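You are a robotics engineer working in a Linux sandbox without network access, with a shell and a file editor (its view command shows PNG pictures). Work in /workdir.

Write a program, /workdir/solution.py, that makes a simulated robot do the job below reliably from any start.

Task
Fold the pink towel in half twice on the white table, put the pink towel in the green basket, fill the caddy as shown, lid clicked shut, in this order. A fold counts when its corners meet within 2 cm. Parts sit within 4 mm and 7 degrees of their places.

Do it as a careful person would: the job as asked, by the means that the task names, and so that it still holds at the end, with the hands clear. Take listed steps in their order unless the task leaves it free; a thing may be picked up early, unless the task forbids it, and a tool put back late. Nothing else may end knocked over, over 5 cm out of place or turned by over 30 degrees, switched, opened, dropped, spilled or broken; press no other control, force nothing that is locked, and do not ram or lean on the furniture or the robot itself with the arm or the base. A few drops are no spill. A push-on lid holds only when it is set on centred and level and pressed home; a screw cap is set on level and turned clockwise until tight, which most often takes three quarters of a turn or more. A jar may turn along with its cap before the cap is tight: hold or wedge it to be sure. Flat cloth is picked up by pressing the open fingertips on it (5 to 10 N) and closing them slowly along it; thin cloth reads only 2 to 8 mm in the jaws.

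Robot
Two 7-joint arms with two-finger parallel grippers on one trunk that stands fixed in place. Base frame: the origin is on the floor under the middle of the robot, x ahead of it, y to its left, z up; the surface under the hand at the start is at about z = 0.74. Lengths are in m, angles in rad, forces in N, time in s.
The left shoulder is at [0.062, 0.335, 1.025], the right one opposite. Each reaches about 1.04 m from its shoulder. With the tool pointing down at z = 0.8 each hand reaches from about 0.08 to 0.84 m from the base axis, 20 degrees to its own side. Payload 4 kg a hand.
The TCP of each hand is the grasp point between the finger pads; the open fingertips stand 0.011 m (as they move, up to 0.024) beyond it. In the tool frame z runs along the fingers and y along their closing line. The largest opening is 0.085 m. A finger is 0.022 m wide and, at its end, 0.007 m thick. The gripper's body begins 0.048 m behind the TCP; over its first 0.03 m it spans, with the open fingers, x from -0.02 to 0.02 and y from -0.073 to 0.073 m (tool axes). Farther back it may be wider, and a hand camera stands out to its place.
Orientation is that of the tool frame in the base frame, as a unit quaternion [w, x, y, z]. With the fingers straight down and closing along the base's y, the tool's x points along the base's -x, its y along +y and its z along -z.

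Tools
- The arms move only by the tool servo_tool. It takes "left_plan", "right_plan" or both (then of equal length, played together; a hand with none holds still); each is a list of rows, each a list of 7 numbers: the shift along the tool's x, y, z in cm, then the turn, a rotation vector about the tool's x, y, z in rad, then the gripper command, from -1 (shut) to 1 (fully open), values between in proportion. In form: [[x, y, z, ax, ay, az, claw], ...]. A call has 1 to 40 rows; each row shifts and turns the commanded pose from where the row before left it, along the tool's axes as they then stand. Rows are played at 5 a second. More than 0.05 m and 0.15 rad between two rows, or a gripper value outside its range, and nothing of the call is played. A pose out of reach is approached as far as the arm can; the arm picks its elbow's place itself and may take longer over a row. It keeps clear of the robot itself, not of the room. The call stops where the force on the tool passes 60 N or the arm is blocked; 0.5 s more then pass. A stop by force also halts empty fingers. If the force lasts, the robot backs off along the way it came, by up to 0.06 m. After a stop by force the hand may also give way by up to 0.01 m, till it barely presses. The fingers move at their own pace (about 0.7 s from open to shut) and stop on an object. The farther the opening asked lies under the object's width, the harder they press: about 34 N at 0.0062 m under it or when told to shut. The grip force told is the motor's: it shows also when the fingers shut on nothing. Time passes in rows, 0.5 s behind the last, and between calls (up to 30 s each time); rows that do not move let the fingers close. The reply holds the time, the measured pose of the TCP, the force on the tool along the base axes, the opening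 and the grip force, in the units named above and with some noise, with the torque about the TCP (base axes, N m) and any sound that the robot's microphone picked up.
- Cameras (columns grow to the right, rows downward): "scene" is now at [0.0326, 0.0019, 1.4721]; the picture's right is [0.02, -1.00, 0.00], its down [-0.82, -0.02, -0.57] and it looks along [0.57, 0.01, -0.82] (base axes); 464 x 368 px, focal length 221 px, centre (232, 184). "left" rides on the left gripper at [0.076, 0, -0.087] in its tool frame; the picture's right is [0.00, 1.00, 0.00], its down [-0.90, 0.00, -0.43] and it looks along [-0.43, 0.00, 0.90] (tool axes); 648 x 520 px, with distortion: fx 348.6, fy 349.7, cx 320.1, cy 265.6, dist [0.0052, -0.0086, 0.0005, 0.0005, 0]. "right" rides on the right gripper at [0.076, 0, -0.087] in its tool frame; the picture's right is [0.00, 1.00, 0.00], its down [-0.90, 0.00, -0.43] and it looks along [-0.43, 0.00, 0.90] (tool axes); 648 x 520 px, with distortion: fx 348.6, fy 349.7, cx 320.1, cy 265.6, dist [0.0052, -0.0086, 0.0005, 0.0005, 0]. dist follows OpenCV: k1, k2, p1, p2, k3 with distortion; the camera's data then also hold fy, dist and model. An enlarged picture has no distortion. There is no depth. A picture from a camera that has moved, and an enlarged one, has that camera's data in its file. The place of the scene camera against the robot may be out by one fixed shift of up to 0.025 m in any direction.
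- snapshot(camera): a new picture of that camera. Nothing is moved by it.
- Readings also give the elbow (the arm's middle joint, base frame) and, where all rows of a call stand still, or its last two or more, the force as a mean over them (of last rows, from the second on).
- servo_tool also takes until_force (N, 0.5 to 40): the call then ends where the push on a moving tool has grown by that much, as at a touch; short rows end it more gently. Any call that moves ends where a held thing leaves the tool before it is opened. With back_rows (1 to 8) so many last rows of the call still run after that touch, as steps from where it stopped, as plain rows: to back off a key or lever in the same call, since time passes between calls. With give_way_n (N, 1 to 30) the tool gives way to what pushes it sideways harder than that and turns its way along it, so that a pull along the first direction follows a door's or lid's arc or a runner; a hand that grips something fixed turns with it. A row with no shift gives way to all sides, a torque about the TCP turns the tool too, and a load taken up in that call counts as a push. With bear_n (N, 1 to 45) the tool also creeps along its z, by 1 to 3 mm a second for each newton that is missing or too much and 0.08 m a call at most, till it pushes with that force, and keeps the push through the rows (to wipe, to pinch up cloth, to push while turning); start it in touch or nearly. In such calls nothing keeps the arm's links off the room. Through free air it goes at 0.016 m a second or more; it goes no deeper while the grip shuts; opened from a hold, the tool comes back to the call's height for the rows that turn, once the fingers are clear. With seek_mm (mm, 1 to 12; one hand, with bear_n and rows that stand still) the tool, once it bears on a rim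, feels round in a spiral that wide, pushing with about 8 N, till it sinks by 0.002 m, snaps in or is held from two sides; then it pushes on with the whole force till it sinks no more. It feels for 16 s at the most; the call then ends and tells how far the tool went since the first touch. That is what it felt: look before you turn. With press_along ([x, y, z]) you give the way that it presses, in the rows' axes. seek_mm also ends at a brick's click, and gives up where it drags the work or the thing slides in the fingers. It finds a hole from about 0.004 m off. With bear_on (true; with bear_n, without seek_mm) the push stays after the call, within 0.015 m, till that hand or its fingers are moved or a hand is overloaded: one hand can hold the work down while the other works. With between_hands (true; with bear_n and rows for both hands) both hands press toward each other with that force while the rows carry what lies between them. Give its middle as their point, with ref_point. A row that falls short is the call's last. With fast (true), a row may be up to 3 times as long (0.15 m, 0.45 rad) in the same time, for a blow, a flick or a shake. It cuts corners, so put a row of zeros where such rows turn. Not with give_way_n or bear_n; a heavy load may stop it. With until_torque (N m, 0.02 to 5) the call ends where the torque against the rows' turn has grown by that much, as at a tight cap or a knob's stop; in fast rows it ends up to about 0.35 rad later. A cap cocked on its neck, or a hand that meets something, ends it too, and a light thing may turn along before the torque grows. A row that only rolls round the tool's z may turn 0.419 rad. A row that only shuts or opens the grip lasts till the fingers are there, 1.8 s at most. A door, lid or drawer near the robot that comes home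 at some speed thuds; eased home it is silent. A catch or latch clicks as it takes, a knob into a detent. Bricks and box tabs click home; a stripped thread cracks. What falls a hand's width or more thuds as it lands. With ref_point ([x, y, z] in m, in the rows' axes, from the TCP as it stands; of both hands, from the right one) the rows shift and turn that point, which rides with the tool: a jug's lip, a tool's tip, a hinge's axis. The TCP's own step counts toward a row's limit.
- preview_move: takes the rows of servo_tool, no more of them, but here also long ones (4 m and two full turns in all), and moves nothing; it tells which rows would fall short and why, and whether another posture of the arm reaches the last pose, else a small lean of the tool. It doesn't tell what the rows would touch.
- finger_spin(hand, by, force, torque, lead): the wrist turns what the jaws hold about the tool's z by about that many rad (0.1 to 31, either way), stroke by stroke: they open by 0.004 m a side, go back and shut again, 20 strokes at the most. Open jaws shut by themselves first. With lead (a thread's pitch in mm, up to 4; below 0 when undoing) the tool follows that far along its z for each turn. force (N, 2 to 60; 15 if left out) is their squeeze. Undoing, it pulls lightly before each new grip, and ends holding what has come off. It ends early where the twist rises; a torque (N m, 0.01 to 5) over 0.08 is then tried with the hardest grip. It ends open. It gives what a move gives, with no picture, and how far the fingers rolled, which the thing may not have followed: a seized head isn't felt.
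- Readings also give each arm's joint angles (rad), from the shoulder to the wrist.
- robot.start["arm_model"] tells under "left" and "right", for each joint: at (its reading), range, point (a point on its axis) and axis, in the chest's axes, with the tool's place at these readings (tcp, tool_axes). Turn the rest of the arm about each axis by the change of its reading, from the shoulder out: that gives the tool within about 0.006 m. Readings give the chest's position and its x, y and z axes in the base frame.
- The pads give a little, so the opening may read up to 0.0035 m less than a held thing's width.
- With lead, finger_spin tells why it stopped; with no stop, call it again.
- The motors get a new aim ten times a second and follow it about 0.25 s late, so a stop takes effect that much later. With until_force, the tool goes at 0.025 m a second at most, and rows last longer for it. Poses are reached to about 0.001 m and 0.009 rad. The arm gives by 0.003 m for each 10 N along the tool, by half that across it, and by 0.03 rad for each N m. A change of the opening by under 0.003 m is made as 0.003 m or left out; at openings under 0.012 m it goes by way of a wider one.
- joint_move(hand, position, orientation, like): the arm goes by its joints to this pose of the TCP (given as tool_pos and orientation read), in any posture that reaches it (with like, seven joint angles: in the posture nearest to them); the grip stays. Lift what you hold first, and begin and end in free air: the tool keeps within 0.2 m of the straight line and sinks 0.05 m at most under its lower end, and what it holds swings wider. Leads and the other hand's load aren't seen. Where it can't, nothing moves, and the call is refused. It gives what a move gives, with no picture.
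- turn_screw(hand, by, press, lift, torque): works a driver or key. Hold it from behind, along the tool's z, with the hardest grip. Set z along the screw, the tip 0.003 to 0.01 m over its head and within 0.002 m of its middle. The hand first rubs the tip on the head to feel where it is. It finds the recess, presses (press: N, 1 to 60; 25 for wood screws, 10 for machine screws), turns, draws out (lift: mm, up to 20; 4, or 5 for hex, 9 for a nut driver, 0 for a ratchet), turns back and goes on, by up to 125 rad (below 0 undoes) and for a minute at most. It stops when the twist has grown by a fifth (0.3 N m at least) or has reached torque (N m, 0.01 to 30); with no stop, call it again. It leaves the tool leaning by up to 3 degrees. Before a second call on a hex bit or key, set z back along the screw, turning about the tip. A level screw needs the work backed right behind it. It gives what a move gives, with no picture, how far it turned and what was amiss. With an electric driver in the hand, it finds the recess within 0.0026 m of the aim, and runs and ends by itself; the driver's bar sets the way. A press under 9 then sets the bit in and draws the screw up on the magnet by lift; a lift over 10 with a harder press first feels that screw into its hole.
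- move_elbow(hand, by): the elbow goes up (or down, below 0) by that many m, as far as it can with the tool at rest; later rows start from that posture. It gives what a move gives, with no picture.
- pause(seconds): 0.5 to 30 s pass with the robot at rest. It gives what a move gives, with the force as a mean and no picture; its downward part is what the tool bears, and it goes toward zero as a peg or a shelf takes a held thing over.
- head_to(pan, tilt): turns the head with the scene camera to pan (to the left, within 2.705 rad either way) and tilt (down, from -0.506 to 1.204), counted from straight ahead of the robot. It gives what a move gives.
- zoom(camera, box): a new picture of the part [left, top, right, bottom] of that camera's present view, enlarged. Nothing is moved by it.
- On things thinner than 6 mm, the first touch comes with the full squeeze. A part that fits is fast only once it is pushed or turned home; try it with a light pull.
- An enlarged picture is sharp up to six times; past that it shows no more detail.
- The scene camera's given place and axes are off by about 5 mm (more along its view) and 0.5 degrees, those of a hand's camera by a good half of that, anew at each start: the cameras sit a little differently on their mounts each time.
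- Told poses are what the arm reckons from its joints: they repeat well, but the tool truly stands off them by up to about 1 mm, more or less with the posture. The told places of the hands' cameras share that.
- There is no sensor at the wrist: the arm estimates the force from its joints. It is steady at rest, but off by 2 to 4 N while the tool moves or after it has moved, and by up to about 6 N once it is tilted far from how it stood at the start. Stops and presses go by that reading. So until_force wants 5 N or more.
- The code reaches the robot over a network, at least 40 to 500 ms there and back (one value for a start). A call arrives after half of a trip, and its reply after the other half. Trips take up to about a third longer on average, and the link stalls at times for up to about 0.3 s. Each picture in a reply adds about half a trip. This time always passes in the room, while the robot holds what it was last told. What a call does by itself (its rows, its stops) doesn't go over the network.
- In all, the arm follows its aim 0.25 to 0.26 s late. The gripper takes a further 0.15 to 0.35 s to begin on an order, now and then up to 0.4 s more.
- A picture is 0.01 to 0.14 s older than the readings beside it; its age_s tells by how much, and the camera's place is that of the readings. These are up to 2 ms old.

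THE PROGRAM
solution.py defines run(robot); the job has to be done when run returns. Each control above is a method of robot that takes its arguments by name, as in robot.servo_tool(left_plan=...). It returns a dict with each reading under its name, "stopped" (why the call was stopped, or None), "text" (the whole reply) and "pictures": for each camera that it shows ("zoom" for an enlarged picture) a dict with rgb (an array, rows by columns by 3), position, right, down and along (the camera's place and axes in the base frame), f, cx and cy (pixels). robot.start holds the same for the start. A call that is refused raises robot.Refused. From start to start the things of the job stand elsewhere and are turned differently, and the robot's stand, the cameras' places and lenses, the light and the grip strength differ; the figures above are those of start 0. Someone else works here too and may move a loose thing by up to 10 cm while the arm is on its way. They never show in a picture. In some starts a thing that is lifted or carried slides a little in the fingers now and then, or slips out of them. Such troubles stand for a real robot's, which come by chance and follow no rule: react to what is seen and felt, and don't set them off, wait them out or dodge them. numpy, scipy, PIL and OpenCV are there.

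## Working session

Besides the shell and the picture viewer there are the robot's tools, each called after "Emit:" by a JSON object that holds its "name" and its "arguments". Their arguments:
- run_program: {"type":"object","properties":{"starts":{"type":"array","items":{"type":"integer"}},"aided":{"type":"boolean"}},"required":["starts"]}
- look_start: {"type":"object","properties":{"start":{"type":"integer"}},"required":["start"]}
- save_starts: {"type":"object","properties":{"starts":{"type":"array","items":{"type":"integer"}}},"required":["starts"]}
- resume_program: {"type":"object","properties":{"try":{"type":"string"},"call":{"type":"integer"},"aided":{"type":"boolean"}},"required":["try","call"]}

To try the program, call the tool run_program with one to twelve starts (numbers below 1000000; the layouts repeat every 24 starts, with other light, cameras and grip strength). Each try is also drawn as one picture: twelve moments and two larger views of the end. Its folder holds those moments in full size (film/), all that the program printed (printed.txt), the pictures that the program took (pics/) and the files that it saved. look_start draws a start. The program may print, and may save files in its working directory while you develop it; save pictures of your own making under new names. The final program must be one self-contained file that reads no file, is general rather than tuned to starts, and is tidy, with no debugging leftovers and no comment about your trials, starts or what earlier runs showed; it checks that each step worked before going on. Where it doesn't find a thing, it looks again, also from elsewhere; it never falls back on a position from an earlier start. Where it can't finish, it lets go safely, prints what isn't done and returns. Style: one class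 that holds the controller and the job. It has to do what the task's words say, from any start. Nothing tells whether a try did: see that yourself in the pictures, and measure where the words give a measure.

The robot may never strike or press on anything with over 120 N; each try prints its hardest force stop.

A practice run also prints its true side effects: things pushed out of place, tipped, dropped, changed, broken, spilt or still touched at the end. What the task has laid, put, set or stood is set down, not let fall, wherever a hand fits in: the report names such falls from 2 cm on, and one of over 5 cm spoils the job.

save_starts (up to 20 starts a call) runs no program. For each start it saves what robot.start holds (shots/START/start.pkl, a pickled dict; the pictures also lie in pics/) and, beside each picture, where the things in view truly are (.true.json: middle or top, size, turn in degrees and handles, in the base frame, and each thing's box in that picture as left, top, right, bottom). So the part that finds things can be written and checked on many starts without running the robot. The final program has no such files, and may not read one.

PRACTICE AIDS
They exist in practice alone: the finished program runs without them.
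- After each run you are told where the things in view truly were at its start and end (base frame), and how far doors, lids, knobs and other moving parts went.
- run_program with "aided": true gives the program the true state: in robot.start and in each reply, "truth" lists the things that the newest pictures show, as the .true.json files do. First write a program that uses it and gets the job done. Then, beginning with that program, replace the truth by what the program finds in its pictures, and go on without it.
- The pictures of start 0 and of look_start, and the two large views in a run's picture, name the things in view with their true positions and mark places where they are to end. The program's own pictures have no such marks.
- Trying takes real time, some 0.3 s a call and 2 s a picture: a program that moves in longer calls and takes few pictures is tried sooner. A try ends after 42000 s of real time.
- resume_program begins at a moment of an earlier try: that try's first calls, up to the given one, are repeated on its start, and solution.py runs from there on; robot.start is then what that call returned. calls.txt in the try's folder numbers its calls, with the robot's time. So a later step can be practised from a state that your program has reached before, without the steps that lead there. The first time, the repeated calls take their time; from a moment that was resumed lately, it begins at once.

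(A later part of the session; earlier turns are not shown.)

```bash
cd /workdir; cat tmp/st.py; python3 tmp/st.py 073 075 076; grep -h "## fold2\|## basket" runs/07[2356]_*/log.txt | cut -c1-230
```

```text
import re,glob,sys,numpy as np,math
np.set_printoptions(precision=1,suppress=True,linewidth=200)
V=lambda s:np.array([float(x) for x in s.split()])
for f in sorted(sum((glob.glob('runs/%s_*/log.txt'%r) for r in sys.argv[1:]),[])):
    g=None; gaps=[]; par=None; yaw=0.33; pend=None
    for l in open(f):
        m=re.search(r'## parity (\d)',l)
        if m: par=m[1]
        m=re.search(r'## fold1 D-A \[(.*?)\] C-B \[(.*?)\]',l)
        if m: g=(V(m[1]),V(m[2])); gaps=[]
        m=re.search(r'(take_corners gaps|carry) \((.*?)\)',l)
        if m and g is not None: gaps.append((V(m[2])*1000))
        m=re.search(r'## (fold2|basket).*A-D \[(.*?)\].*B-C \[(.*?)\].*B-A \[(.*?)\].*spread (\d+)',l)
        if m and g is not None:
            ad,bc,ba=V(m[2]),V(m[3]),V(m[4]); u=(ad+bc)[:2]; S=np.linalg.norm(u)/2; a=math.atan2(u[1],u[0]); u/=2*S; n=np.array([-u[1],u[0]])
            print(f[5:-8],m[1],'par',par,'g',g[0][:2],g[1][:2],'| S %.1f dir %.0f asym %.1f'%(S,math.degrees(a),(ad-bc)[:2]@u/2),'side %.1f'%((ad-bc)[:2]@n/2),'B-A',np.array([ba[:2]@u,ba[:2]@n]),'spread',m[5],'| gaps',*(gaps[:3] if m[1]=='fold2' else gaps[3:4]))
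073_start0 fold2 par 0 g [-1. -8.] [-3. -4.] | S 18.8 dir 25 asym 2.2 side 2.3 B-A [-7.1 -1.1] spread 24 | gaps [ 9.1 10.1] [8.4 8.4] [7.9 7.9]
073_start0 basket par 0 g [-1. -8.] [-3. -4.] | S 16.8 dir 27 asym 4.7 side 2.7 B-A [-6.3  0.9] spread 22 | gaps [15.6]
073_start13 fold2 par 2 g [-3. -6.] [-5. -6.] | S 23.4 dir 34 asym 11.2 side -0.3 B-A [-33.3   0.6] spread 45 | gaps [ 9.6 11.2] [8.9 7.6] [8.4 7.2]
073_start13 fold2 par 0 g [-12.   9.] [-14.  15.] | S 21.5 dir 1 asym 9.7 side 10.3 B-A [-4.1 -4.9] spread 33 | gaps [10.8 12. ] [ 8.4 10. ] [8.4 7.2]
073_start13 basket par 0 g [-12.   9.] [-14.  15.] | S 21.2 dir 8 asym 5.2 side 8.3 B-A [-5.8 -5.2] spread 28 | gaps [13.7]
073_start17 fold2 par 2 g [-6. -8.] [-8.  2.] | S 22.1 dir 25 asym 6.0 side 1.0 B-A [-7.6  0.3] spread 28 | gaps [ 9.2 11.2] [9.2 7.3] [8.7 6.7]
073_start17 basket par 2 g [-6. -8.] [-8.  2.] | S 20.4 dir 31 asym 10.5 side 4.8 B-A [-3.9  1.2] spread 31 | gaps [15.1]
073_start18 fold2 par 0 g [-5. -6.] [-4. -7.] | S 17.0 dir 28 asym -0.1 side -2.2 B-A [-1.3  1.8] spread 18 | gaps [9.2 9.2] [8.4 8. ] [8.4 8. ]
073_start18 basket par 0 g [-5. -6.] [-4. -7.] | S 18.5 dir 38 asym -1.3 side -0.9 B-A [-5.3  2.9] spread 25 | gaps [16.4]
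073_start22 fold2 par 2 g [-4. -3.] [-4. -3.] | S 13.5 dir 31 asym 4.5 side 0.7 B-A [-8.4 -4.2] spread 18 | gaps [9.5 9.5] [8.8 8.3] [8.8 8. ]
073_start22 basket par 2 g [-4. -3.] [-4. -3.] | S 16.0 dir 32 asym 1.5 side -0.4 B-A [-6.  -2.1] spread 21 | gaps [13.9]
075_start21 fold2 par None g [-7. -6.] [-9. -1.] | S 25.1 dir 23 asym 16.4 side 2.7 B-A [-0.2  4.5] spread 42 | gaps [18.5 19.1] [17.2 17.6] [16.8 17.2]
076_start21 fold2 par None g [-7. -6.] [-9. -1.] | S 20.2 dir 33 asym 6.9 side 1.5 B-A [-4.4  0.5] spread 27 | gaps [ 9.2 12.4] [ 8.  11.5] [ 8.  10.7]
[40 456s r804]  ## fold2 gap 0.0853 A [44 -114 -169] A-D [16 9 -5]=18 B-C [9 3 5]=9 B-A [-5 5 -5]=7 C-D [2 11 -15]=11 spread 18
[242 693s r4392]  ## fold2 gap 0.0852 A [50 -108 -165] A-D [18 11 -2]=21 B-C [16 5 5]=17 B-A [-6 -4 -8]=7 C-D [-4 2 -15]=4 spread 24
[266 752s r4816]  ## basket gap 0.0852 A [-2 -60 -90] A-D [18 12 1]=22 B-C [12 3 16]=12 B-A [-6 -2 -7]=6 C-D [0 7 -22]=7 spread 22
[175 494s r2882]  ## fold2 gap 0.0848 A [90 -48 -180] A-D [29 19 -11]=35 B-C [10 7 5]=12 B-A [-28 -18 5]=33 C-D [-9 -6 -11]=11 spread 45
[319 955s r5948]  ## fold2 gap 0.0852 A [52 -112 -165] A-D [31 11 -3]=33 B-C [12 -10 1]=16 B-A [-4 -5 -14]=6 C-D [15 16 -18]=22 spread 33
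[343 1013s r6427]  ## basket gap 0.0852 A [-4 -70 -104] A-D [25 12 -9]=28 B-C [17 -6 0]=18 B-A [-5 -6 -10]=8 C-D [3 12 -19]=12 spread 28
[172 452s r2936]  ## fold2 gap 0.0851 A [51 -106 -171] A-D [25 13 -4]=28 B-C [15 6 5]=16 B-A [-7 -3 -4]=8 C-D [3 4 -13]=5 spread 28
[196 502s r3295]  ## basket gap 0.0851 A [-1 -51 -103] A-D [24 20 0]=31 B-C [11 1 4]=11 B-A [-4 -1 -7]=4 C-D [9 18 -11]=20 spread 31
[252 660s r3815]  ## fold2 gap 0.0852 A [45 -111 -168] A-D [16 6 -11]=17 B-C [14 10 6]=17 B-A [-2 1 -6]=2 C-D [0 -3 -23]=3 spread 18
[284 734s r4480]  ## basket gap 0.0852 A [-3 -66 -105] A-D [14 10 -12]=17 B-C [15 13 1]=20 B-A [-6 -1 -7]=6 C-D [-7 -4 -20]=8 spread 25
[135 366s r2488]  ## fold2 gap 0.0848 A [44 -110 -167] A-D [15 10 -6]=18 B-C [8 4 6]=9 B-A [-5 -8 -6]=9 C-D [2 -2 -18]=3 spread 18
[159 423s r2857]  ## basket gap 0.0852 A [-3 -66 -97] A-D [15 9 -4]=17 B-C [12 8 9]=14 B-A [-4 -5 -6]=6 C-D [-1 -4 -19]=4 spread 21
[39 453s r695]  ## fold2 gap 0.0853 A [44 -108 -169] A-D [37 19 2]=42 B-C [9 1 6]=9 B-A [-2 4 -5]=4 C-D [26 22 -9]=34 spread 42
[36 449s r915]  ## fold2 gap 0.0853 A [49 -104 -170] A-D [22 16 -2]=27 B-C [12 6 5]=13 B-A [-4 -2 -5]=4 C-D [6 8 -12]=10 spread 27
```

```bash
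cd /workdir; cat src/f_parts.py
```

```text
    # ------------------------------------------------------------------ taking and moving things

    def ground(self, key, xy):
        """The height at which a thing's foot stands at a place."""
        if key in PARTS and self.caddy is not None and math.dist(seated(PARTS[key], self.caddy)[0][:2], xy[:2]) < 0.02:
            return TABLE_Z + PARTS[key].seat
        on_tray = key != "caddy" and np.all(np.abs(placed(inverse(self.tray), at(xy, 0))[:2]) < TRAY / 2)
        return TRAY_Z if on_tray else TABLE_Z

    def surroundings(self, key):
        """Points on every thing but one, by thing."""
        poses = {**self.loose, **{other: seated(PARTS[other], self.caddy) for other in self.filled}}
        return {other: placed(pose, skin(THINGS[other])) for other, pose in poses.items()
                if THINGS[other].name != THINGS[key].name}

    def seen(self, key, pictures, half):
        """A thing's pose near where it was last seen, or None if the pictures don't bear one out."""
        part, near = THINGS[key], self.loose[key][0]
        if key == "caddy":
            pose, share, count = find_caddy(pictures[-1:], near, half)
            return pose if share > 0.45 and count > 70 else None
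        if part.nestle and self.ground(key, near) == TABLE_Z + part.seat:
            return self.leaning(key, pictures)
        pose, belief = find_part(part, pictures, near, half, self.ground(key, near))
        if belief < 0.25:
            return None
        yaw, sway = heading((self.tray if part.nestle else pose)[1][:, 0]), 0.015 * (key == "comb")
        return part_fit(part, pictures, standing(pose[0], self.ground(key, pose[0]), yaw),
                        (0.003, 0.003, 0, sway, sway, 0.1 * (part.sweep > 0 and not part.nestle)), reaches=(6, 4, 3, 3))[0]

    def leaning(self, key, pictures):
        """The pose of the comb or the toothbrush, which may lean in its hole, or None if it isn't there."""
        part, goal = PARTS[key], seated(PARTS[key], self.caddy)
        rim = goal[0] + (part.rim - part.seat) * UP, goal[1]
        fits = [part_fit(part, pictures, composed(goal, (at([0, 0.03 * lean], 0), turn([lean, 0, 0]))),
                         (0.002, 0.002, 0, 0.06, 0.06 * (key == "brush"), 0), pivot=rim, reaches=(12, 8, 5, 3))
                for lean in (0.0, -0.06, 0.06, 0.12)]
        pose, _, share, _ = max(fits, key=lambda fit: fit[3])
        return pose if share > 0.15 else None

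    def best_grip(self, key):
        """How the fingers have most room round a thing: their turn against it, their waypoint, the nearest neighbour."""
        thing, pose = THINGS[key], self.loose[key]
        others = {other: columns(points) for other, points in self.surroundings(key).items()
                  if np.linalg.norm((points - pose[0])[:, :2], axis=1).min() < 0.14}
        flat, options = thing.turns == 2 or key == "comb", []
        pitches = (-0.4, -0.2) if key in LYING else (0, 0.2, -0.2, 0.4, -0.4) if flat else (0,)
        for angle, offset, slack, pitch in itertools.product(
                thing.facing + np.linspace(0, 2 * math.pi, thing.turns or 16, endpoint=False),
                (0, 0.012, -0.012) if flat else (0,), (0.024, 0.012), pitches):
            yaw, tips = heading(pose[1][:, 0]) + angle, placed(pose, [offset, 0, thing.grip])
            lifted = self.reaching("right", tips + 0.06 * UP, yaw, pitch * way(yaw), thing.width, way(yaw))[:2]
            tilt, roll = np.linalg.norm(lifted[1][:2, 2]), abs(self.roll("right", *lifted))
            grip = (tips + 0.011 * tilt * UP - fingertip(thing.width) * lifted[1][:, 2], lifted[1],
                    min(thing.width + slack, FULL_OPENING))
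            space, neighbour = min([(0.01, "")] + [(room(*grip, points), other) for other, points in others.items()])
            cost = (0.3 * abs(offset) - 0.2 * slack - space + 0.025 * abs(tilt + pitches[0]) + 0.0003 * roll
                    + max(self.posture("right", *lifted)[1], 0) + 0.2 * max(roll - WRIST_ROLL, 0))
            options.append(SimpleNamespace(cost=cost, angle=angle, grip=grip, space=space, neighbour=neighbour))
        return min(options, key=lambda option: option.cost)

    def locate(self, key):
        """Looks at a thing from the side on which the fingers will close, and from further sides if need be."""
        pose = self.loose[key]
        outward = heading(pose[0] - self.shoulder["right"])
        yaw = outward + wrap(heading(self.best_grip(key).grip[1][:, 1]) - outward, math.pi)
        for distance, angle, half in ((0.3, yaw, 0.13), (0.4, outward, 0.22), (0.4, outward + 1.2, 0.3)):
            picture = self.look("right", pose[0] + 0.5 * THINGS[key].grip * UP, distance, angle,
                                -0.2 * (key == "tube"))
            found = self.seen(key, [picture], half)
            if found is not None:
                self.loose[key] = found
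                return [picture]
        raise RuntimeError(f"the {THINGS[key].name} does not stand where it can be seen")

    def close_in(self, key, aside):
        """Brings the open fingers down round a thing; gives its turn against them, or None if it isn't between them."""
        pictures = self.locate(key)
        plan = self.best_grip(key)
        if plan.space < 0.002 and plan.neighbour in ("mug", "tube") and plan.neighbour in self.loose:
            self.set_aside(plan.neighbour)
            return None
        place, axes, opening = plan.grip
        over = max(skin(THINGS[key])[:, 2].max() - THINGS[key].grip + 0.035, 0.07) * UP
        self.swing("right", place + over, axes, opening)
        self.follow({"right": [self.within_reach(place + over, axes)]}, step=0.03)
        pictures.append(self.picture("right"))
        found = self.seen(key, pictures, 0.015)
        if found is None or math.dist(found[0][:2], self.loose[key][0][:2]) > 0.015:
            return None
        if THINGS[key].turns == 0:
            found = (found[0], self.loose[key][1])
        self.loose[key] = found
        plan = self.best_grip(key)
        place, axes, opening = plan.grip
        place = place + aside * axes[:, 1]
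        self.follow({"right": [self.within_reach(place + over, axes, opening), (place + over - 0.025 * UP, axes, None)]})
        self.move("right", place, step=0.005, until_force=8)
        down = self.pose("right")[0][2] - place[2] < 0.007
        if down and (key in LYING or self.still_there(key, self.loose[key], pictures[-1])):
            return plan.angle
        self.shift("right", over, step=0.02)
        return None

    def still_there(self, key, pose, before):
        """Whether a new picture shows a thing in its pose about as plainly as an earlier one did."""
        picture = self.picture("right")
        if key == "caddy":
            found, share, _ = caddy_fit([picture], pose)
            return share > 0.3 and math.dist(found[0], pose[0]) < 0.008
        others = [placed(seated(PARTS[other], self.caddy), piece) for other in self.filled if PARTS[other].nestle
                  for piece in PARTS[other].pieces]
        poses = [(pose[0] + aside * self.pose("right")[1][:, 1], pose[1]) for aside in (-0.002, 0.0, 0.002)]
        now, then = (max(likeness(THINGS[key], [view], near) for near in poses)
                     for view in (hidden(picture, others), hidden(before, others)))
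        return now > min(0.2, 0.5 * then - 0.1)

    def pick(self, key):
        """Takes a thing in the right hand and lifts it; gives its pose in the tool frame."""
        thing = THINGS[key]
        for aside in (0.0, 0.0, 0.004, -0.004):
            angle = self.close_in(key, aside)
            if angle is not None:
                break
        else:
            raise RuntimeError(f"the fingers do not get round the {thing.name}")
        jaws, upward = self.pose("right")[1][:, 1], self.loose[key][1][:, 2]
        if abs(upward @ jaws) > 0.03:
            self.shift("right", -(upward @ jaws) * (thing.grip - 0.025) * jaws, step=0.004)
        self.move("right", opening=0.0, rest=1)
        gripped_at = self.pose("right")
        place, axes = composed(inverse(gripped_at), self.loose[key])
        pitch = math.atan2(-axes[0, 2], -axes[2, 2])
        square = turn([0, pitch, 0]) @ tool_axes(0) @ turn([0, 0, -(thing.facing if key in PARTS else angle)])
        held = (place + thing.grip * axes[:, 2]) * [1, 0, 1] - thing.grip * square[:, 2], square
        if abs(self.gap("right") - thing.width) < 0.006:
            self.shift("right", 0.06 * composed(gripped_at, held)[1][:, 2], step=0.015)
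        if self.gap("right") < 0.4 * thing.width or self.pose("right")[0][2] < gripped_at[0][2] + 0.04:
            self.release(key)
            raise RuntimeError(f"the {thing.name} did not stay between the fingers")
        self.loose[key] = composed(gripped_at, held)
        return held

    def within_reach(self, place, axes, opening=None):
        """A waypoint of the right hand, leant a little if the arm doesn't reach it as it is."""
        opening = self.opening["right"] if opening is None else opening
        return self.reaching("right", place + fingertip(opening) * axes[:, 2], *yaw_and_lean(axes), opening)

    def bring(self, key, held, pose, **options):
        """Takes the held thing to a pose, or till it touches, and checks that it is still in the hand."""
        self.follow({"right": [self.within_reach(*composed(pose, inverse(held)))]}, **options)
        if self.gap("right") < 0.4 * THINGS[key].width:
            self.loose[key] = standing(composed(self.pose("right"), held)[0], TABLE_Z, heading(pose[1][:, 0]))
            raise RuntimeError(f"the {THINGS[key].name} slipped")

    def convey(self, key, held, goal):
        """Carries the held thing over all that stands on the way, to above a goal."""
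        start = composed(self.pose("right"), held)
        points = np.vstack([start[0], goal[0], *self.surroundings(key).values()])
        line = np.linspace(start[0], goal[0], 20)
        near = np.linalg.norm(points[:, None, :2] - line[:, :2], axis=2).min(1) < 0.1 + 0.08 * (key == "caddy")
        height = points[near, 2].max() + 0.025
        inward = 0.08 * (key == "caddy") * unit((self.shoulder["right"] - start[0]) * [1, 0, 0])
        self.bring(key, held, (at(start[0] + inward, height), start[1]), step=0.03)
        self.bring(key, held, (at(goal[0], height), goal[1]))

    def release(self, key):
        self.move("right", opening=min(max(THINGS[key].width, self.gap("right")) + 0.016, FULL_OPENING), rest=1)
        self.shift("right", 0.07 * UP, step=0.02)

    def set_down(self, key, held, goal):
        self.convey(key, held, goal)
        self.bring(key, held, (goal[0] + 0.05 * UP, goal[1]))
        self.bring(key, held, (goal[0] - 0.005 * UP, goal[1]), step=0.004, until_force=7 + 3 * (key == "caddy"))
        self.release(key)
        self.loose[key] = goal

    def with_retries(self, key, step):
        """Picks a thing up and does a step with it; where that fails, the thing goes back and is picked up anew."""
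        for _ in range(6):
            origin = None
            try:
                held = self.pick(key)
                origin = self.loose[key]
                return step(held)
            except RuntimeError as setback:
                print("Trying again:", setback)
                if origin is not None and self.holds("right"):
                    self.set_down(key, held, origin)
                self.hands_free()
                if "lying " + key in LYING:
                    self.stand_up(key, "lying " + key)
        raise RuntimeError(f"the {THINGS[key].name} is not in its place")

    def stand_up(self, key, lying):
        """As long as a part is seen to have fallen over, takes it by its flanks and stands it on the free table."""
        spot = self.caddy_spot + [0.15, 0.08] if self.caddy is None else self.in_lane(0.2, -0.05)
        goal = standing(spot, TABLE_Z, heading(spot - self.shoulder["right"][:2]) + math.pi / 2)
        basket = placed(standing(self.basket[0], TABLE_Z, self.basket[2]), block((-0.12, 0.12), (-0.135, 0.135), (0, 0.04)))
        for _ in range(3):
            near = self.loose[key][0]
            pictures = [hidden(self.look("right", near, 0.4, yaw), [basket]) for yaw in (0.0, -1.2)]
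            pose, belief = find_part(THINGS[lying], pictures, near, 0.22, self.ground(lying, near))
            if belief < 0.65:
                return
            self.loose[lying] = self.loose[key] = pose
            try:
                self.set_down(key, composed(self.pick(lying), THINGS[lying].upright), goal)
            except RuntimeError as setback:
                print("Trying again:", setback)
                self.hands_free()
            del self.loose[lying]

    def set_aside(self, key):
        """Stands a part on the free table behind the caddy's place."""
        spots = [self.caddy_spot + [0.15, aside] for aside in (0.08, -0.02)]
        others = np.vstack(list(self.surroundings(key).values()) or [[0, 0, 0]])[:, :2]
        spot = max(spots, key=lambda xy: min(np.linalg.norm(others - xy, axis=1).min(), 0.09))
        self.with_retries(key, lambda held: self.set_down(key, held, standing(spot, TABLE_Z, -math.pi / 2)))

    def clear_lane(self):
        """Makes room for the towel: parts that stand in the lane go aside, and the basket back by a little."""
        for key in ("mug", "tube"):
            if key in self.loose and self.loose[key][0][1] > self.lane.middle[1] + self.nearer()[1] - 0.27:
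                self.set_aside(key)
        self.park("right")
        lack = TOWEL[1] + sum(LANE_MARGINS) + 0.035 - (self.lane.left - self.lane.right)
        return self.slide_basket(min(lack, 0.095)) if lack > 0.005 else 0.0

    def slide_basket(self, by):
        """Pushes the basket to the left or the right, with both fingers against its inner wall; gives how far it went."""
        middle, size, yaw = self.basket
        side = across(way(yaw)) * np.sign(by)
        wall = middle + side * (size[1] / 2 - 0.018)
        start, end = (self.reaching("left", at(place, RIM_Z - 0.012), yaw - math.pi / 2, 0.35 * side * (by > 0),
                                    FULL_OPENING)
                      for place in (wall - 0.012 * side, wall + [0, by]))
        self.swing("left", *start)
        self.move("left", start[0] + 0.04 * UP, start[1])
        if self.move("left", *start, step=0.005, until_force=8) is None:
            self.move("left", *end, step=0.005, until_force=15)
        self.shift("left", at(-0.006 * side, 0.06), step=0.02)
        self.find_basket(middle + [0, by])
        self.mark_lane()
        return self.basket[0][1] - middle[1]

    def move_caddy(self):
        """Takes the caddy from behind the towel to the free end of the table, where it is filled."""
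        self.loose["caddy"] = standing(self.in_lane(0.22, -0.03), TABLE_Z, 0.0)
        goal = standing(self.caddy_spot, TABLE_Z, -math.pi / 2)
        self.with_retries("caddy", lambda held: self.set_down("caddy", held, goal))
        self.park("right")

    # ------------------------------------------------------------------ filling the caddy

    def measure_caddy(self):
        """Finds the caddy exactly, and how the right camera sits on its mount, from three sides."""
        self.locate("caddy")
        pose = self.loose["caddy"]
        pictures = [self.look("right", pose[0] + CADDY[2] * UP, 0.25, yaw, 0.3) for yaw in (math.pi / 2, 0, -math.pi / 2)]
        pose, mount, share, _ = fitted(pictures, caddy_matches, (at(pose[0], TABLE_Z), pose[1]),
                                       (0.005, 0.005, 0, 0, 0, 0.05), mount_doubt=(0.003,) * 3 + (0.005,) * 3)
        if share < 0.5:
            raise RuntimeError("the caddy's edges are not clear")
        self.caddy = self.loose["caddy"] = pose
        self.mount["right"] += mount

    def watch_caddy(self, picture, play):
        """Notes where the caddy is now, if it has moved by more than play; it looks all over the picture if need be."""
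        pose, share, count = caddy_fit([picture], self.caddy, self.filled)
        if share < 0.5:
            pose, share, count = max((pose, share, count), find_caddy([picture], self.caddy[0], 0.12, self.filled),
                                     key=lambda candidate: candidate[1] * candidate[2])
        if share > 0.35 and count >= 20 and math.dist(pose[0][:2], self.caddy[0][:2]) > play:
            self.caddy = self.loose["caddy"] = (at(pose[0], TABLE_Z), pose[1])

    def in_hand(self, key, held):
        """The held part's pose in the tool frame as a new picture shows it, which also shows the caddy.

        A tall part counts as sliding only along the fingers, since the camera sees it too nearly end-on to tell more.
        """
        part, picture, tool = PARTS[key], self.picture("right"), self.pose("right")
        before = [placed(seated(PARTS[other], self.caddy), piece) for other in self.filled for piece in PARTS[other].pieces
                  if (PARTS[other].place - part.place) @ way(part.facing) > 0.02]
        tall = part.grip > 0.05
        fits = [part_fit(part, [hidden(picture, before)], composed(tool, held),
                         (play, 0.0005, 0.004, 0.003, 0.006 * tall, 0.01), pivot=tool, reaches=(14, 8, 5, 3, 3))
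                for play in ((0.0,) if tall else (0.0, 0.005))]
        pose, _, share, _ = fits[-1] if fits[-1][2] > fits[0][2] + 0.15 else fits[0]
        self.watch_caddy(hidden(picture, [placed(pose, piece) for piece in part.pieces], 6), 0.0035 * (key == "brush"))
        return composed(inverse(tool), pose) if share > 0.3 else held, picture

    def over_place(self, key, height, ahead=0.0, nestle=None):
        """The pose of a part over its place in the caddy; ahead counts towards the camera."""
        part, (aside, lean) = PARTS[key], nestle or (0.0, 0.0)
        return composed(self.caddy, (at(part.place + ahead * way(part.facing) + [0, aside], height), turn([lean, 0, 0])))

    def insert(self, key, held):
        """Sets the held part into its place; where it meets the rim, it is lifted and tried a little further on."""
        part = PARTS[key]
        self.convey(key, held, self.over_place(key, 0.07))
        for height in (0.05, 0.016):
            held = self.in_hand(key, held)[0]
            self.bring(key, held, self.over_place(key, max(composed(self.pose("right"), held)[0][2] - TABLE_Z - 0.02, 0)))
            self.bring(key, held, self.over_place(key, part.rim + height), step=0.005 + 0.02 * (height > 0.02))
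        for ahead in (0.0, 0.0, 0.002, -0.002, 0.004, -0.004, 0.006, -0.006):
            held = self.in_hand(key, held)[0]
            self.bring(key, held, self.over_place(key, part.rim + 0.01, ahead), step=0.004)
            if part.nestle:
                self.bring(key, held, self.over_place(key, part.seat + 0.012, ahead), step=0.002, until_force=7)
            if not part.nestle or composed(self.pose("right"), held)[0][2] < TABLE_Z + part.seat + 0.016:
                if part.nestle:
                    self.bring(key, held, self.over_place(key, part.seat + 0.011, ahead, part.nestle), step=0.002)
                self.bring(key, held, self.over_place(key, part.seat - 0.008, ahead, part.nestle), step=0.002, until_force=7)
                held, picture = self.in_hand(key, held)
                if composed(self.pose("right"), held)[0][2] < TABLE_Z + (part.rim + part.seat) / 2:
                    self.release(key)
                    return picture
            self.bring(key, held, self.over_place(key, part.rim + 0.016, ahead), step=0.005)
        raise RuntimeError(f"the {part.name} does not go in")

    def press_lid(self):
        """Presses the lid home with the fingertips, till it clicks."""
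        self.move("right", opening=0.02)
        place, axes, _ = self.reaching("right", self.over_place("lid", PARTS["lid"].seat + 0.029)[0],
                                       heading(self.caddy[1][:, 0]), opening=0.02)
        self.move("right", place, axes, step=0.02)
        self.move("right", place - 0.025 * UP, step=0.001, until_force=40)
        if "snap" not in self.heard:
            self.move("right", place - 0.022 * UP, step=0.001)
        self.move("right", place + 0.06 * UP, step=0.02)
        self.move("right", place + 0.06 * UP)
        if "snap" not in self.heard:
            raise RuntimeError("the lid did not click")

    def stands_straight(self, key):
        """Whether the comb or the toothbrush leans so little that its middle is in its place; notes it as loose if not."""
        pose = self.leaning(key, [self.look("right", placed(self.caddy, [0.02, -0.02, 0.05]), 0.33, 0.0)])
        if pose is not None and np.linalg.norm(pose[1][:2, 2]) < MOST_LEAN[key]:
            return True
        self.loose[key] = pose or seated(PARTS[key], self.caddy)
        return False

    def check_seat(self, key, before):
        """Checks that a part that was let go has stayed in its place, and measures those that have play there."""
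        part = PARTS[key]
        goal = self.loose[key] = seated(part, self.caddy)
        if not (self.stands_straight(key) if part.nestle else self.still_there(key, goal, before)):
            raise RuntimeError(f"the {part.name} does not sit in its place")
        if part.cover == 1:
            pose, _, share, _ = part_fit(part, [self.picture("right")], goal, (0.004, 0.004, 0, 0, 0, 0.1 * part.turns))
            if share > 0.5 and (math.dist(pose[0], goal[0]) > 0.0037 or pose[1][:, 0] @ goal[1][:, 0] < math.cos(0.11)):
                self.loose[key] = pose
                raise RuntimeError(f"the {part.name} sits askew")

    def fill(self, key):
        def step(held):
            self.heard = ""
            self.check_seat(key, self.insert(key, held))
            if key == "lid":
                self.press_lid()

        if key not in self.loose and self.find_parts([key], self.tray[0][:2], 0.3):
            raise RuntimeError(f"the {PARTS[key].name} is not to be found")
        self.with_retries(key, step)
        del self.loose[key]
        self.filled.append(key)

    def straighten(self):
        """Sets the comb and the toothbrush in anew as long as one of them has been jolted by the other's going in."""
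        for key in ("comb", "brush") * 2:
            if self.stands_straight(key):
                return
            self.filled.remove(key)
            self.fill(key)
        raise RuntimeError("the comb and the toothbrush do not both stay straight")
```

```bash
cd /workdir; ls dev; ls runs | awk -F_ '{print $1}' | uniq -c | awk '{printf "%s:%s ",$2,$1}'; echo; grep -h "##" runs/0[4-7]*/log.txt | grep -i "fold2\|spread" | cut -c1-170 | wc -l; for d in runs/0[4-7]*; do n=$(grep -c "## .*spread" $d/log.txt 2>/dev/null); [ "$n" != 0 ] && [ -n "$n" ] && echo "$d $(grep -h '## .*spread' $d/log.txt | sed -E 's/.*## ([a-z0-9]+).*spread ([0-9]+).*/\1:\2/' | tr '\n' ' ')"; done
```

```text
build.sh
cl.py
cl2.py
dbg.py
dr.py
dr2.py
e1.py
e2.py
e3.py
e4.py
e5.py
e6.py
e7.py
e8.py
e9.py
f1.py
f2.py
flip.py
g1.py
g2.py
h1.py
h10.py
h11.py
h12.py
h13.py
h2.py
h3.py
h4.py
h5.py
h6.py
h7.py
h8.py
h9.py
k1.py
lib.py
mk.sh
ov.py
rel.py
t1.py
t2.py
t3.py
t4.py
t5.py
t6.py
t7.py
t8.py
t9.py
tw.py
var.py
003:1 004:1 005:4 006:1 007:8 008:6 009:12 010:1 011:1 012:1 013:1 014:1 015:8 016:8 017:1 018:1 019:1 020:1 021:1 022:1 023:1 024:8 025:1 026:8 027:1 028:1 029:1 030:1 031:1 032:1 033:8 034:1 035:8 036:8 037:1 038:1 039:1 040:1 041:1 042:1 043:1 044:1 045:1 046:8 047:1 048:1 049:1 050:1 051:1 052:1 053:1 054:8 055:1 056:1 057:1 058:1 059:1 060:1 061:1 062:1 063:1 064:1 065:1 066:8 067:1 068:1 069:1 070:1 071:1 072:1 073:8 074:8 075:1 076:1 077:8 
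133
runs/040_start9 fold1:259 mid:113 servo:54 
runs/041_start9 fold1:259 mid:111 servo:51 servo:50 held:38 end:66 final:66 
runs/042_start9 fold1:259 mid:117 servo:55 servo:54 held:34 end:37 final:37 
runs/043_start9 fold1:259 servo:79 servo:91 servo:92 held:73 end:21 final:21 
runs/045_start9 fold2:34 basket:25 
runs/046_start0 fold2:38 basket:73 
runs/046_start10 fold2:87 
runs/046_start12 fold2:55 
runs/046_start17 fold2:31 basket:61 
runs/046_start6 fold2:47 fold2:46 
runs/046_start8 fold2:56 
runs/047_start9 mid:96 held:33 flipped:70 regrabbed:33 back:26 placed:38 released:52 
runs/048_start9 mid:53 flipped:78 regrabbed:61 back:60 back:28 placed:20 released:18 
runs/049_start9 mid:57 flipped:63 regrabbed:49 back:64 back:40 placed:15 released:14 
runs/050_start9 thrown:73 fold2:27 basket:21 
runs/054_start0 thrown:79 fold2:30 basket:23 
runs/054_start12 thrown:86 fold2:15 basket:21 thrown:60 
runs/054_start17 thrown:90 fold2:48 
runs/054_start21 thrown:101 fold2:34 basket:21 
runs/054_start3 thrown:98 fold2:13 basket:15 
runs/054_start6 thrown:74 fold2:16 basket:24 
runs/055_start9 fold2:35 
runs/056_start0 fold2:96 
runs/057_start0 fold2:44 basket:29 
runs/060_start0 fold2:33 basket:28 
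runs/061_start0 fold2:27 
runs/062_start0 fold2:34 
runs/063_start0 fold2:27 
runs/064_start0 fold2:30 
runs/065_start0 fold2:45 
runs/066_start12 fold2:30 
runs/066_start21 fold2:40 fold2:31 
runs/066_start23 fold2:33 
runs/066_start3 fold2:45 fold2:38 
runs/066_start5 fold2:42 
runs/066_start8 fold2:30 
runs/067_start21 fold2:38 
runs/069_start9 down:19 fold2:18 
runs/070_start21 fold2:62 pinched:58 carried:57 down:58 basket:66 
runs/071_start21 fold2:77 
runs/072_start21 fold2:18 
runs/073_start0 fold2:24 basket:22 
runs/073_start13 fold2:45 fold2:33 basket:28 
runs/073_start17 fold2:28 basket:31 
runs/073_start18 fold2:18 basket:25 
runs/073_start22 fold2:18 basket:21 
runs/075_start21 carry1:27 carry2:42 fold2:42 
runs/076_start21 fold2:27 in:18 out:25 in:17 out:26 in:17 out:25 in:18 out:26 squared:26 pinched:21 moved:21 nudged:26 
```

```bash
cd /workdir; cat dev/t9.py | head -60; grep "##" runs/076_start21/log.txt | cut -c1-200
```

```text
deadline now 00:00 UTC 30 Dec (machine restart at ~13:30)
def run(robot):
    s=Dev(robot); state21(s)
    def job():
        s.snap(); c=K(s)
        o=np.argsort(-c[:,1]); l=sorted(o[:2],key=lambda i:c[i,2]); a=l[0]; s.ids=[a,3-a,3-(a^1),a^1]
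        middle=s.in_lane(0.152); s.turn_round(middle); corners=s.rectangle(middle,HALVED); report(s,'fold1')
        s.fold(SECOND_FOLD,corners)
        try: r=s.rectangle(s.crease_place(SECOND_FOLD)+[0.05,0],QUARTERED)
        finally: pairs(s,'fold2',False)
        ahead=unit(r[2]-r[1]); left=across(ahead); yaw=heading(ahead)
        def post(hand,off,z):
            p=(r[1]-ahead*(0.011+off) if hand=='left' else r[2]+ahead*(0.011+off))+0.04*left
            return s.reaching(hand,at(p,z),yaw+math.pi*(hand=='left'),opening=0.035)
        for h in HANDS: s.swing(h,*post(h,0.03,0.85))
        s.follow({h:[post(h,0.015,0.85),post(h,0.012,0.77)] for h in HANDS})
        s.follow({h:[post(h,0.012,0.7415)] for h in HANDS},step=0.005,until_force=8)
        s.log('tips',s.tips('left'),s.tips('right'))
        for d in (0.004,0.008,0.012,0.016):
            s.follow({h:[post(h,-d,0.7415)] for h in HANDS},step=0.003,rest=1)
            pairs(s,'in %.3f'%d); s.picture('right')
            s.follow({h:[post(h,0.008,0.7415)] for h in HANDS},step=0.004,rest=1)
            pairs(s,'out %.3f'%d)
        s.follow({h:[post(h,0.015,0.77),post(h,0.03,0.86)] for h in HANDS})
        s.park('right')
        c=s.check_corners(corner_at(r,2),0.02); pairs(s,'squared',False)
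        peek(s,at(c.tip+0.008*c.inward,0.755),heading(-c.inward),0.7,0.2,0.35)
        A,D,C,B=K(s)[s.ids]
        if np.linalg.norm((A-D)[:2])>0.011:
            top=SimpleNamespace(**{**vars(GRABS['top']),'bite':0.035})
            s.facing['left']=math.pi
            s.take_corners({'left':SimpleNamespace(tip=D[:2],inward=c.inward)},top,look=False); pairs(s,'pinched')
            s.shift('left',at(0.6*(A-D)[:2],0.008),step=0.004); s.shift('left',-0.006*UP,step=0.004); pairs(s,'moved')
            s.let_go('left',width=0.041); s.corner_view(c); pairs(s,'nudged',False)
            peek(s,at(c.tip+0.008*c.inward,0.755),heading(-c.inward),0.7,0.2,0.35)
    guarded(s,job)
[14 380s r227]  ## fold1 D-A [-7 -6 4] C-B [-9 -1 11] AB 254
[36 449s r915]  ## fold2 gap 0.0853 A [49 -104 -170] A-D [22 16 -2]=27 B-C [12 6 5]=13 B-A [-4 -2 -5]=4 C-D [6 8 -12]=10 spread 27
[46 470s r998]  ## in 0.004 gap 0.0353 A [133 -24 14] A-D [10 15 -12]=18 B-C [5 6 5]=8 B-A [0 -1 -7]=1 C-D [5 8 -24]=9 spread 18
[49 473s r1028]  ## out 0.004 gap 0.0353 A [154 -21 10] A-D [19 16 -3]=25 B-C [11 7 3]=13 B-A [-2 -2 -6]=3 C-D [6 7 -12]=9 spread 25
[51 476s r1055]  ## in 0.008 gap 0.0353 A [126 -24 14] A-D [9 15 -15]=17 B-C [4 6 3]=7 B-A [-1 -1 -6]=1 C-D [4 8 -24]=9 spread 17
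[54 479s r1086]  ## out 0.008 gap 0.0353 A [153 -23 9] A-D [21 16 -4]=26 B-C [11 7 2]=13 B-A [-2 -1 -6]=2 C-D [8 8 -12]=11 spread 26
[56 482s r1115]  ## in 0.012 gap 0.0353 A [117 -25 12] A-D [10 14 -15]=17 B-C [4 6 2]=7 B-A [-2 0 -6]=2 C-D [4 8 -23]=9 spread 17
[59 485s r1156]  ## out 0.012 gap 0.0353 A [150 -24 9] A-D [20 15 -4]=25 B-C [12 8 2]=14 B-A [-1 0 -6]=1 C-D [7 7 -12]=10 spread 25
[61 488s r1193]  ## in 0.016 gap 0.0353 A [109 -25 11] A-D [10 15 -15]=18 B-C [5 7 1]=9 B-A [-2 0 -6]=2 C-D [3 8 -22]=9 spread 18
[64 491s r1214]  ## out 0.016 gap 0.0353 A [147 -23 8] A-D [20 16 -7]=26 B-C [12 7 1]=14 B-A [-2 -1 -5]=2 C-D [6 8 -13]=10 spread 26
[72 510s r1261]  ## squared gap 0.0853 A [-6 -62 -113] A-D [20 16 -7]=26 B-C [12 7 1]=14 B-A [-2 -1 -5]=2 C-D [6 8 -13]=10 spread 26
[89 546s r1590]  ## pinched gap 0.0048 A [45 -19 -7] A-D [16 14 -15]=21 B-C [9 7 0]=11 B-A [-2 0 -5]=2 C-D [5 7 -20]=9 spread 21
[92 549s r1626]  ## moved gap 0.0044 A [47 -17 -6] A-D [15 14 -8]=21 B-C [11 9 2]=14 B-A [-2 1 -6]=2 C-D [2 6 -16]=6 spread 21
[99 563s r1700]  ## nudged gap 0.0848 A [16 -49 -111] A-D [20 17 -5]=26 B-C [13 8 1]=15 B-A [-2 0 -6]=2 C-D [5 9 -12]=10 spread 26
```

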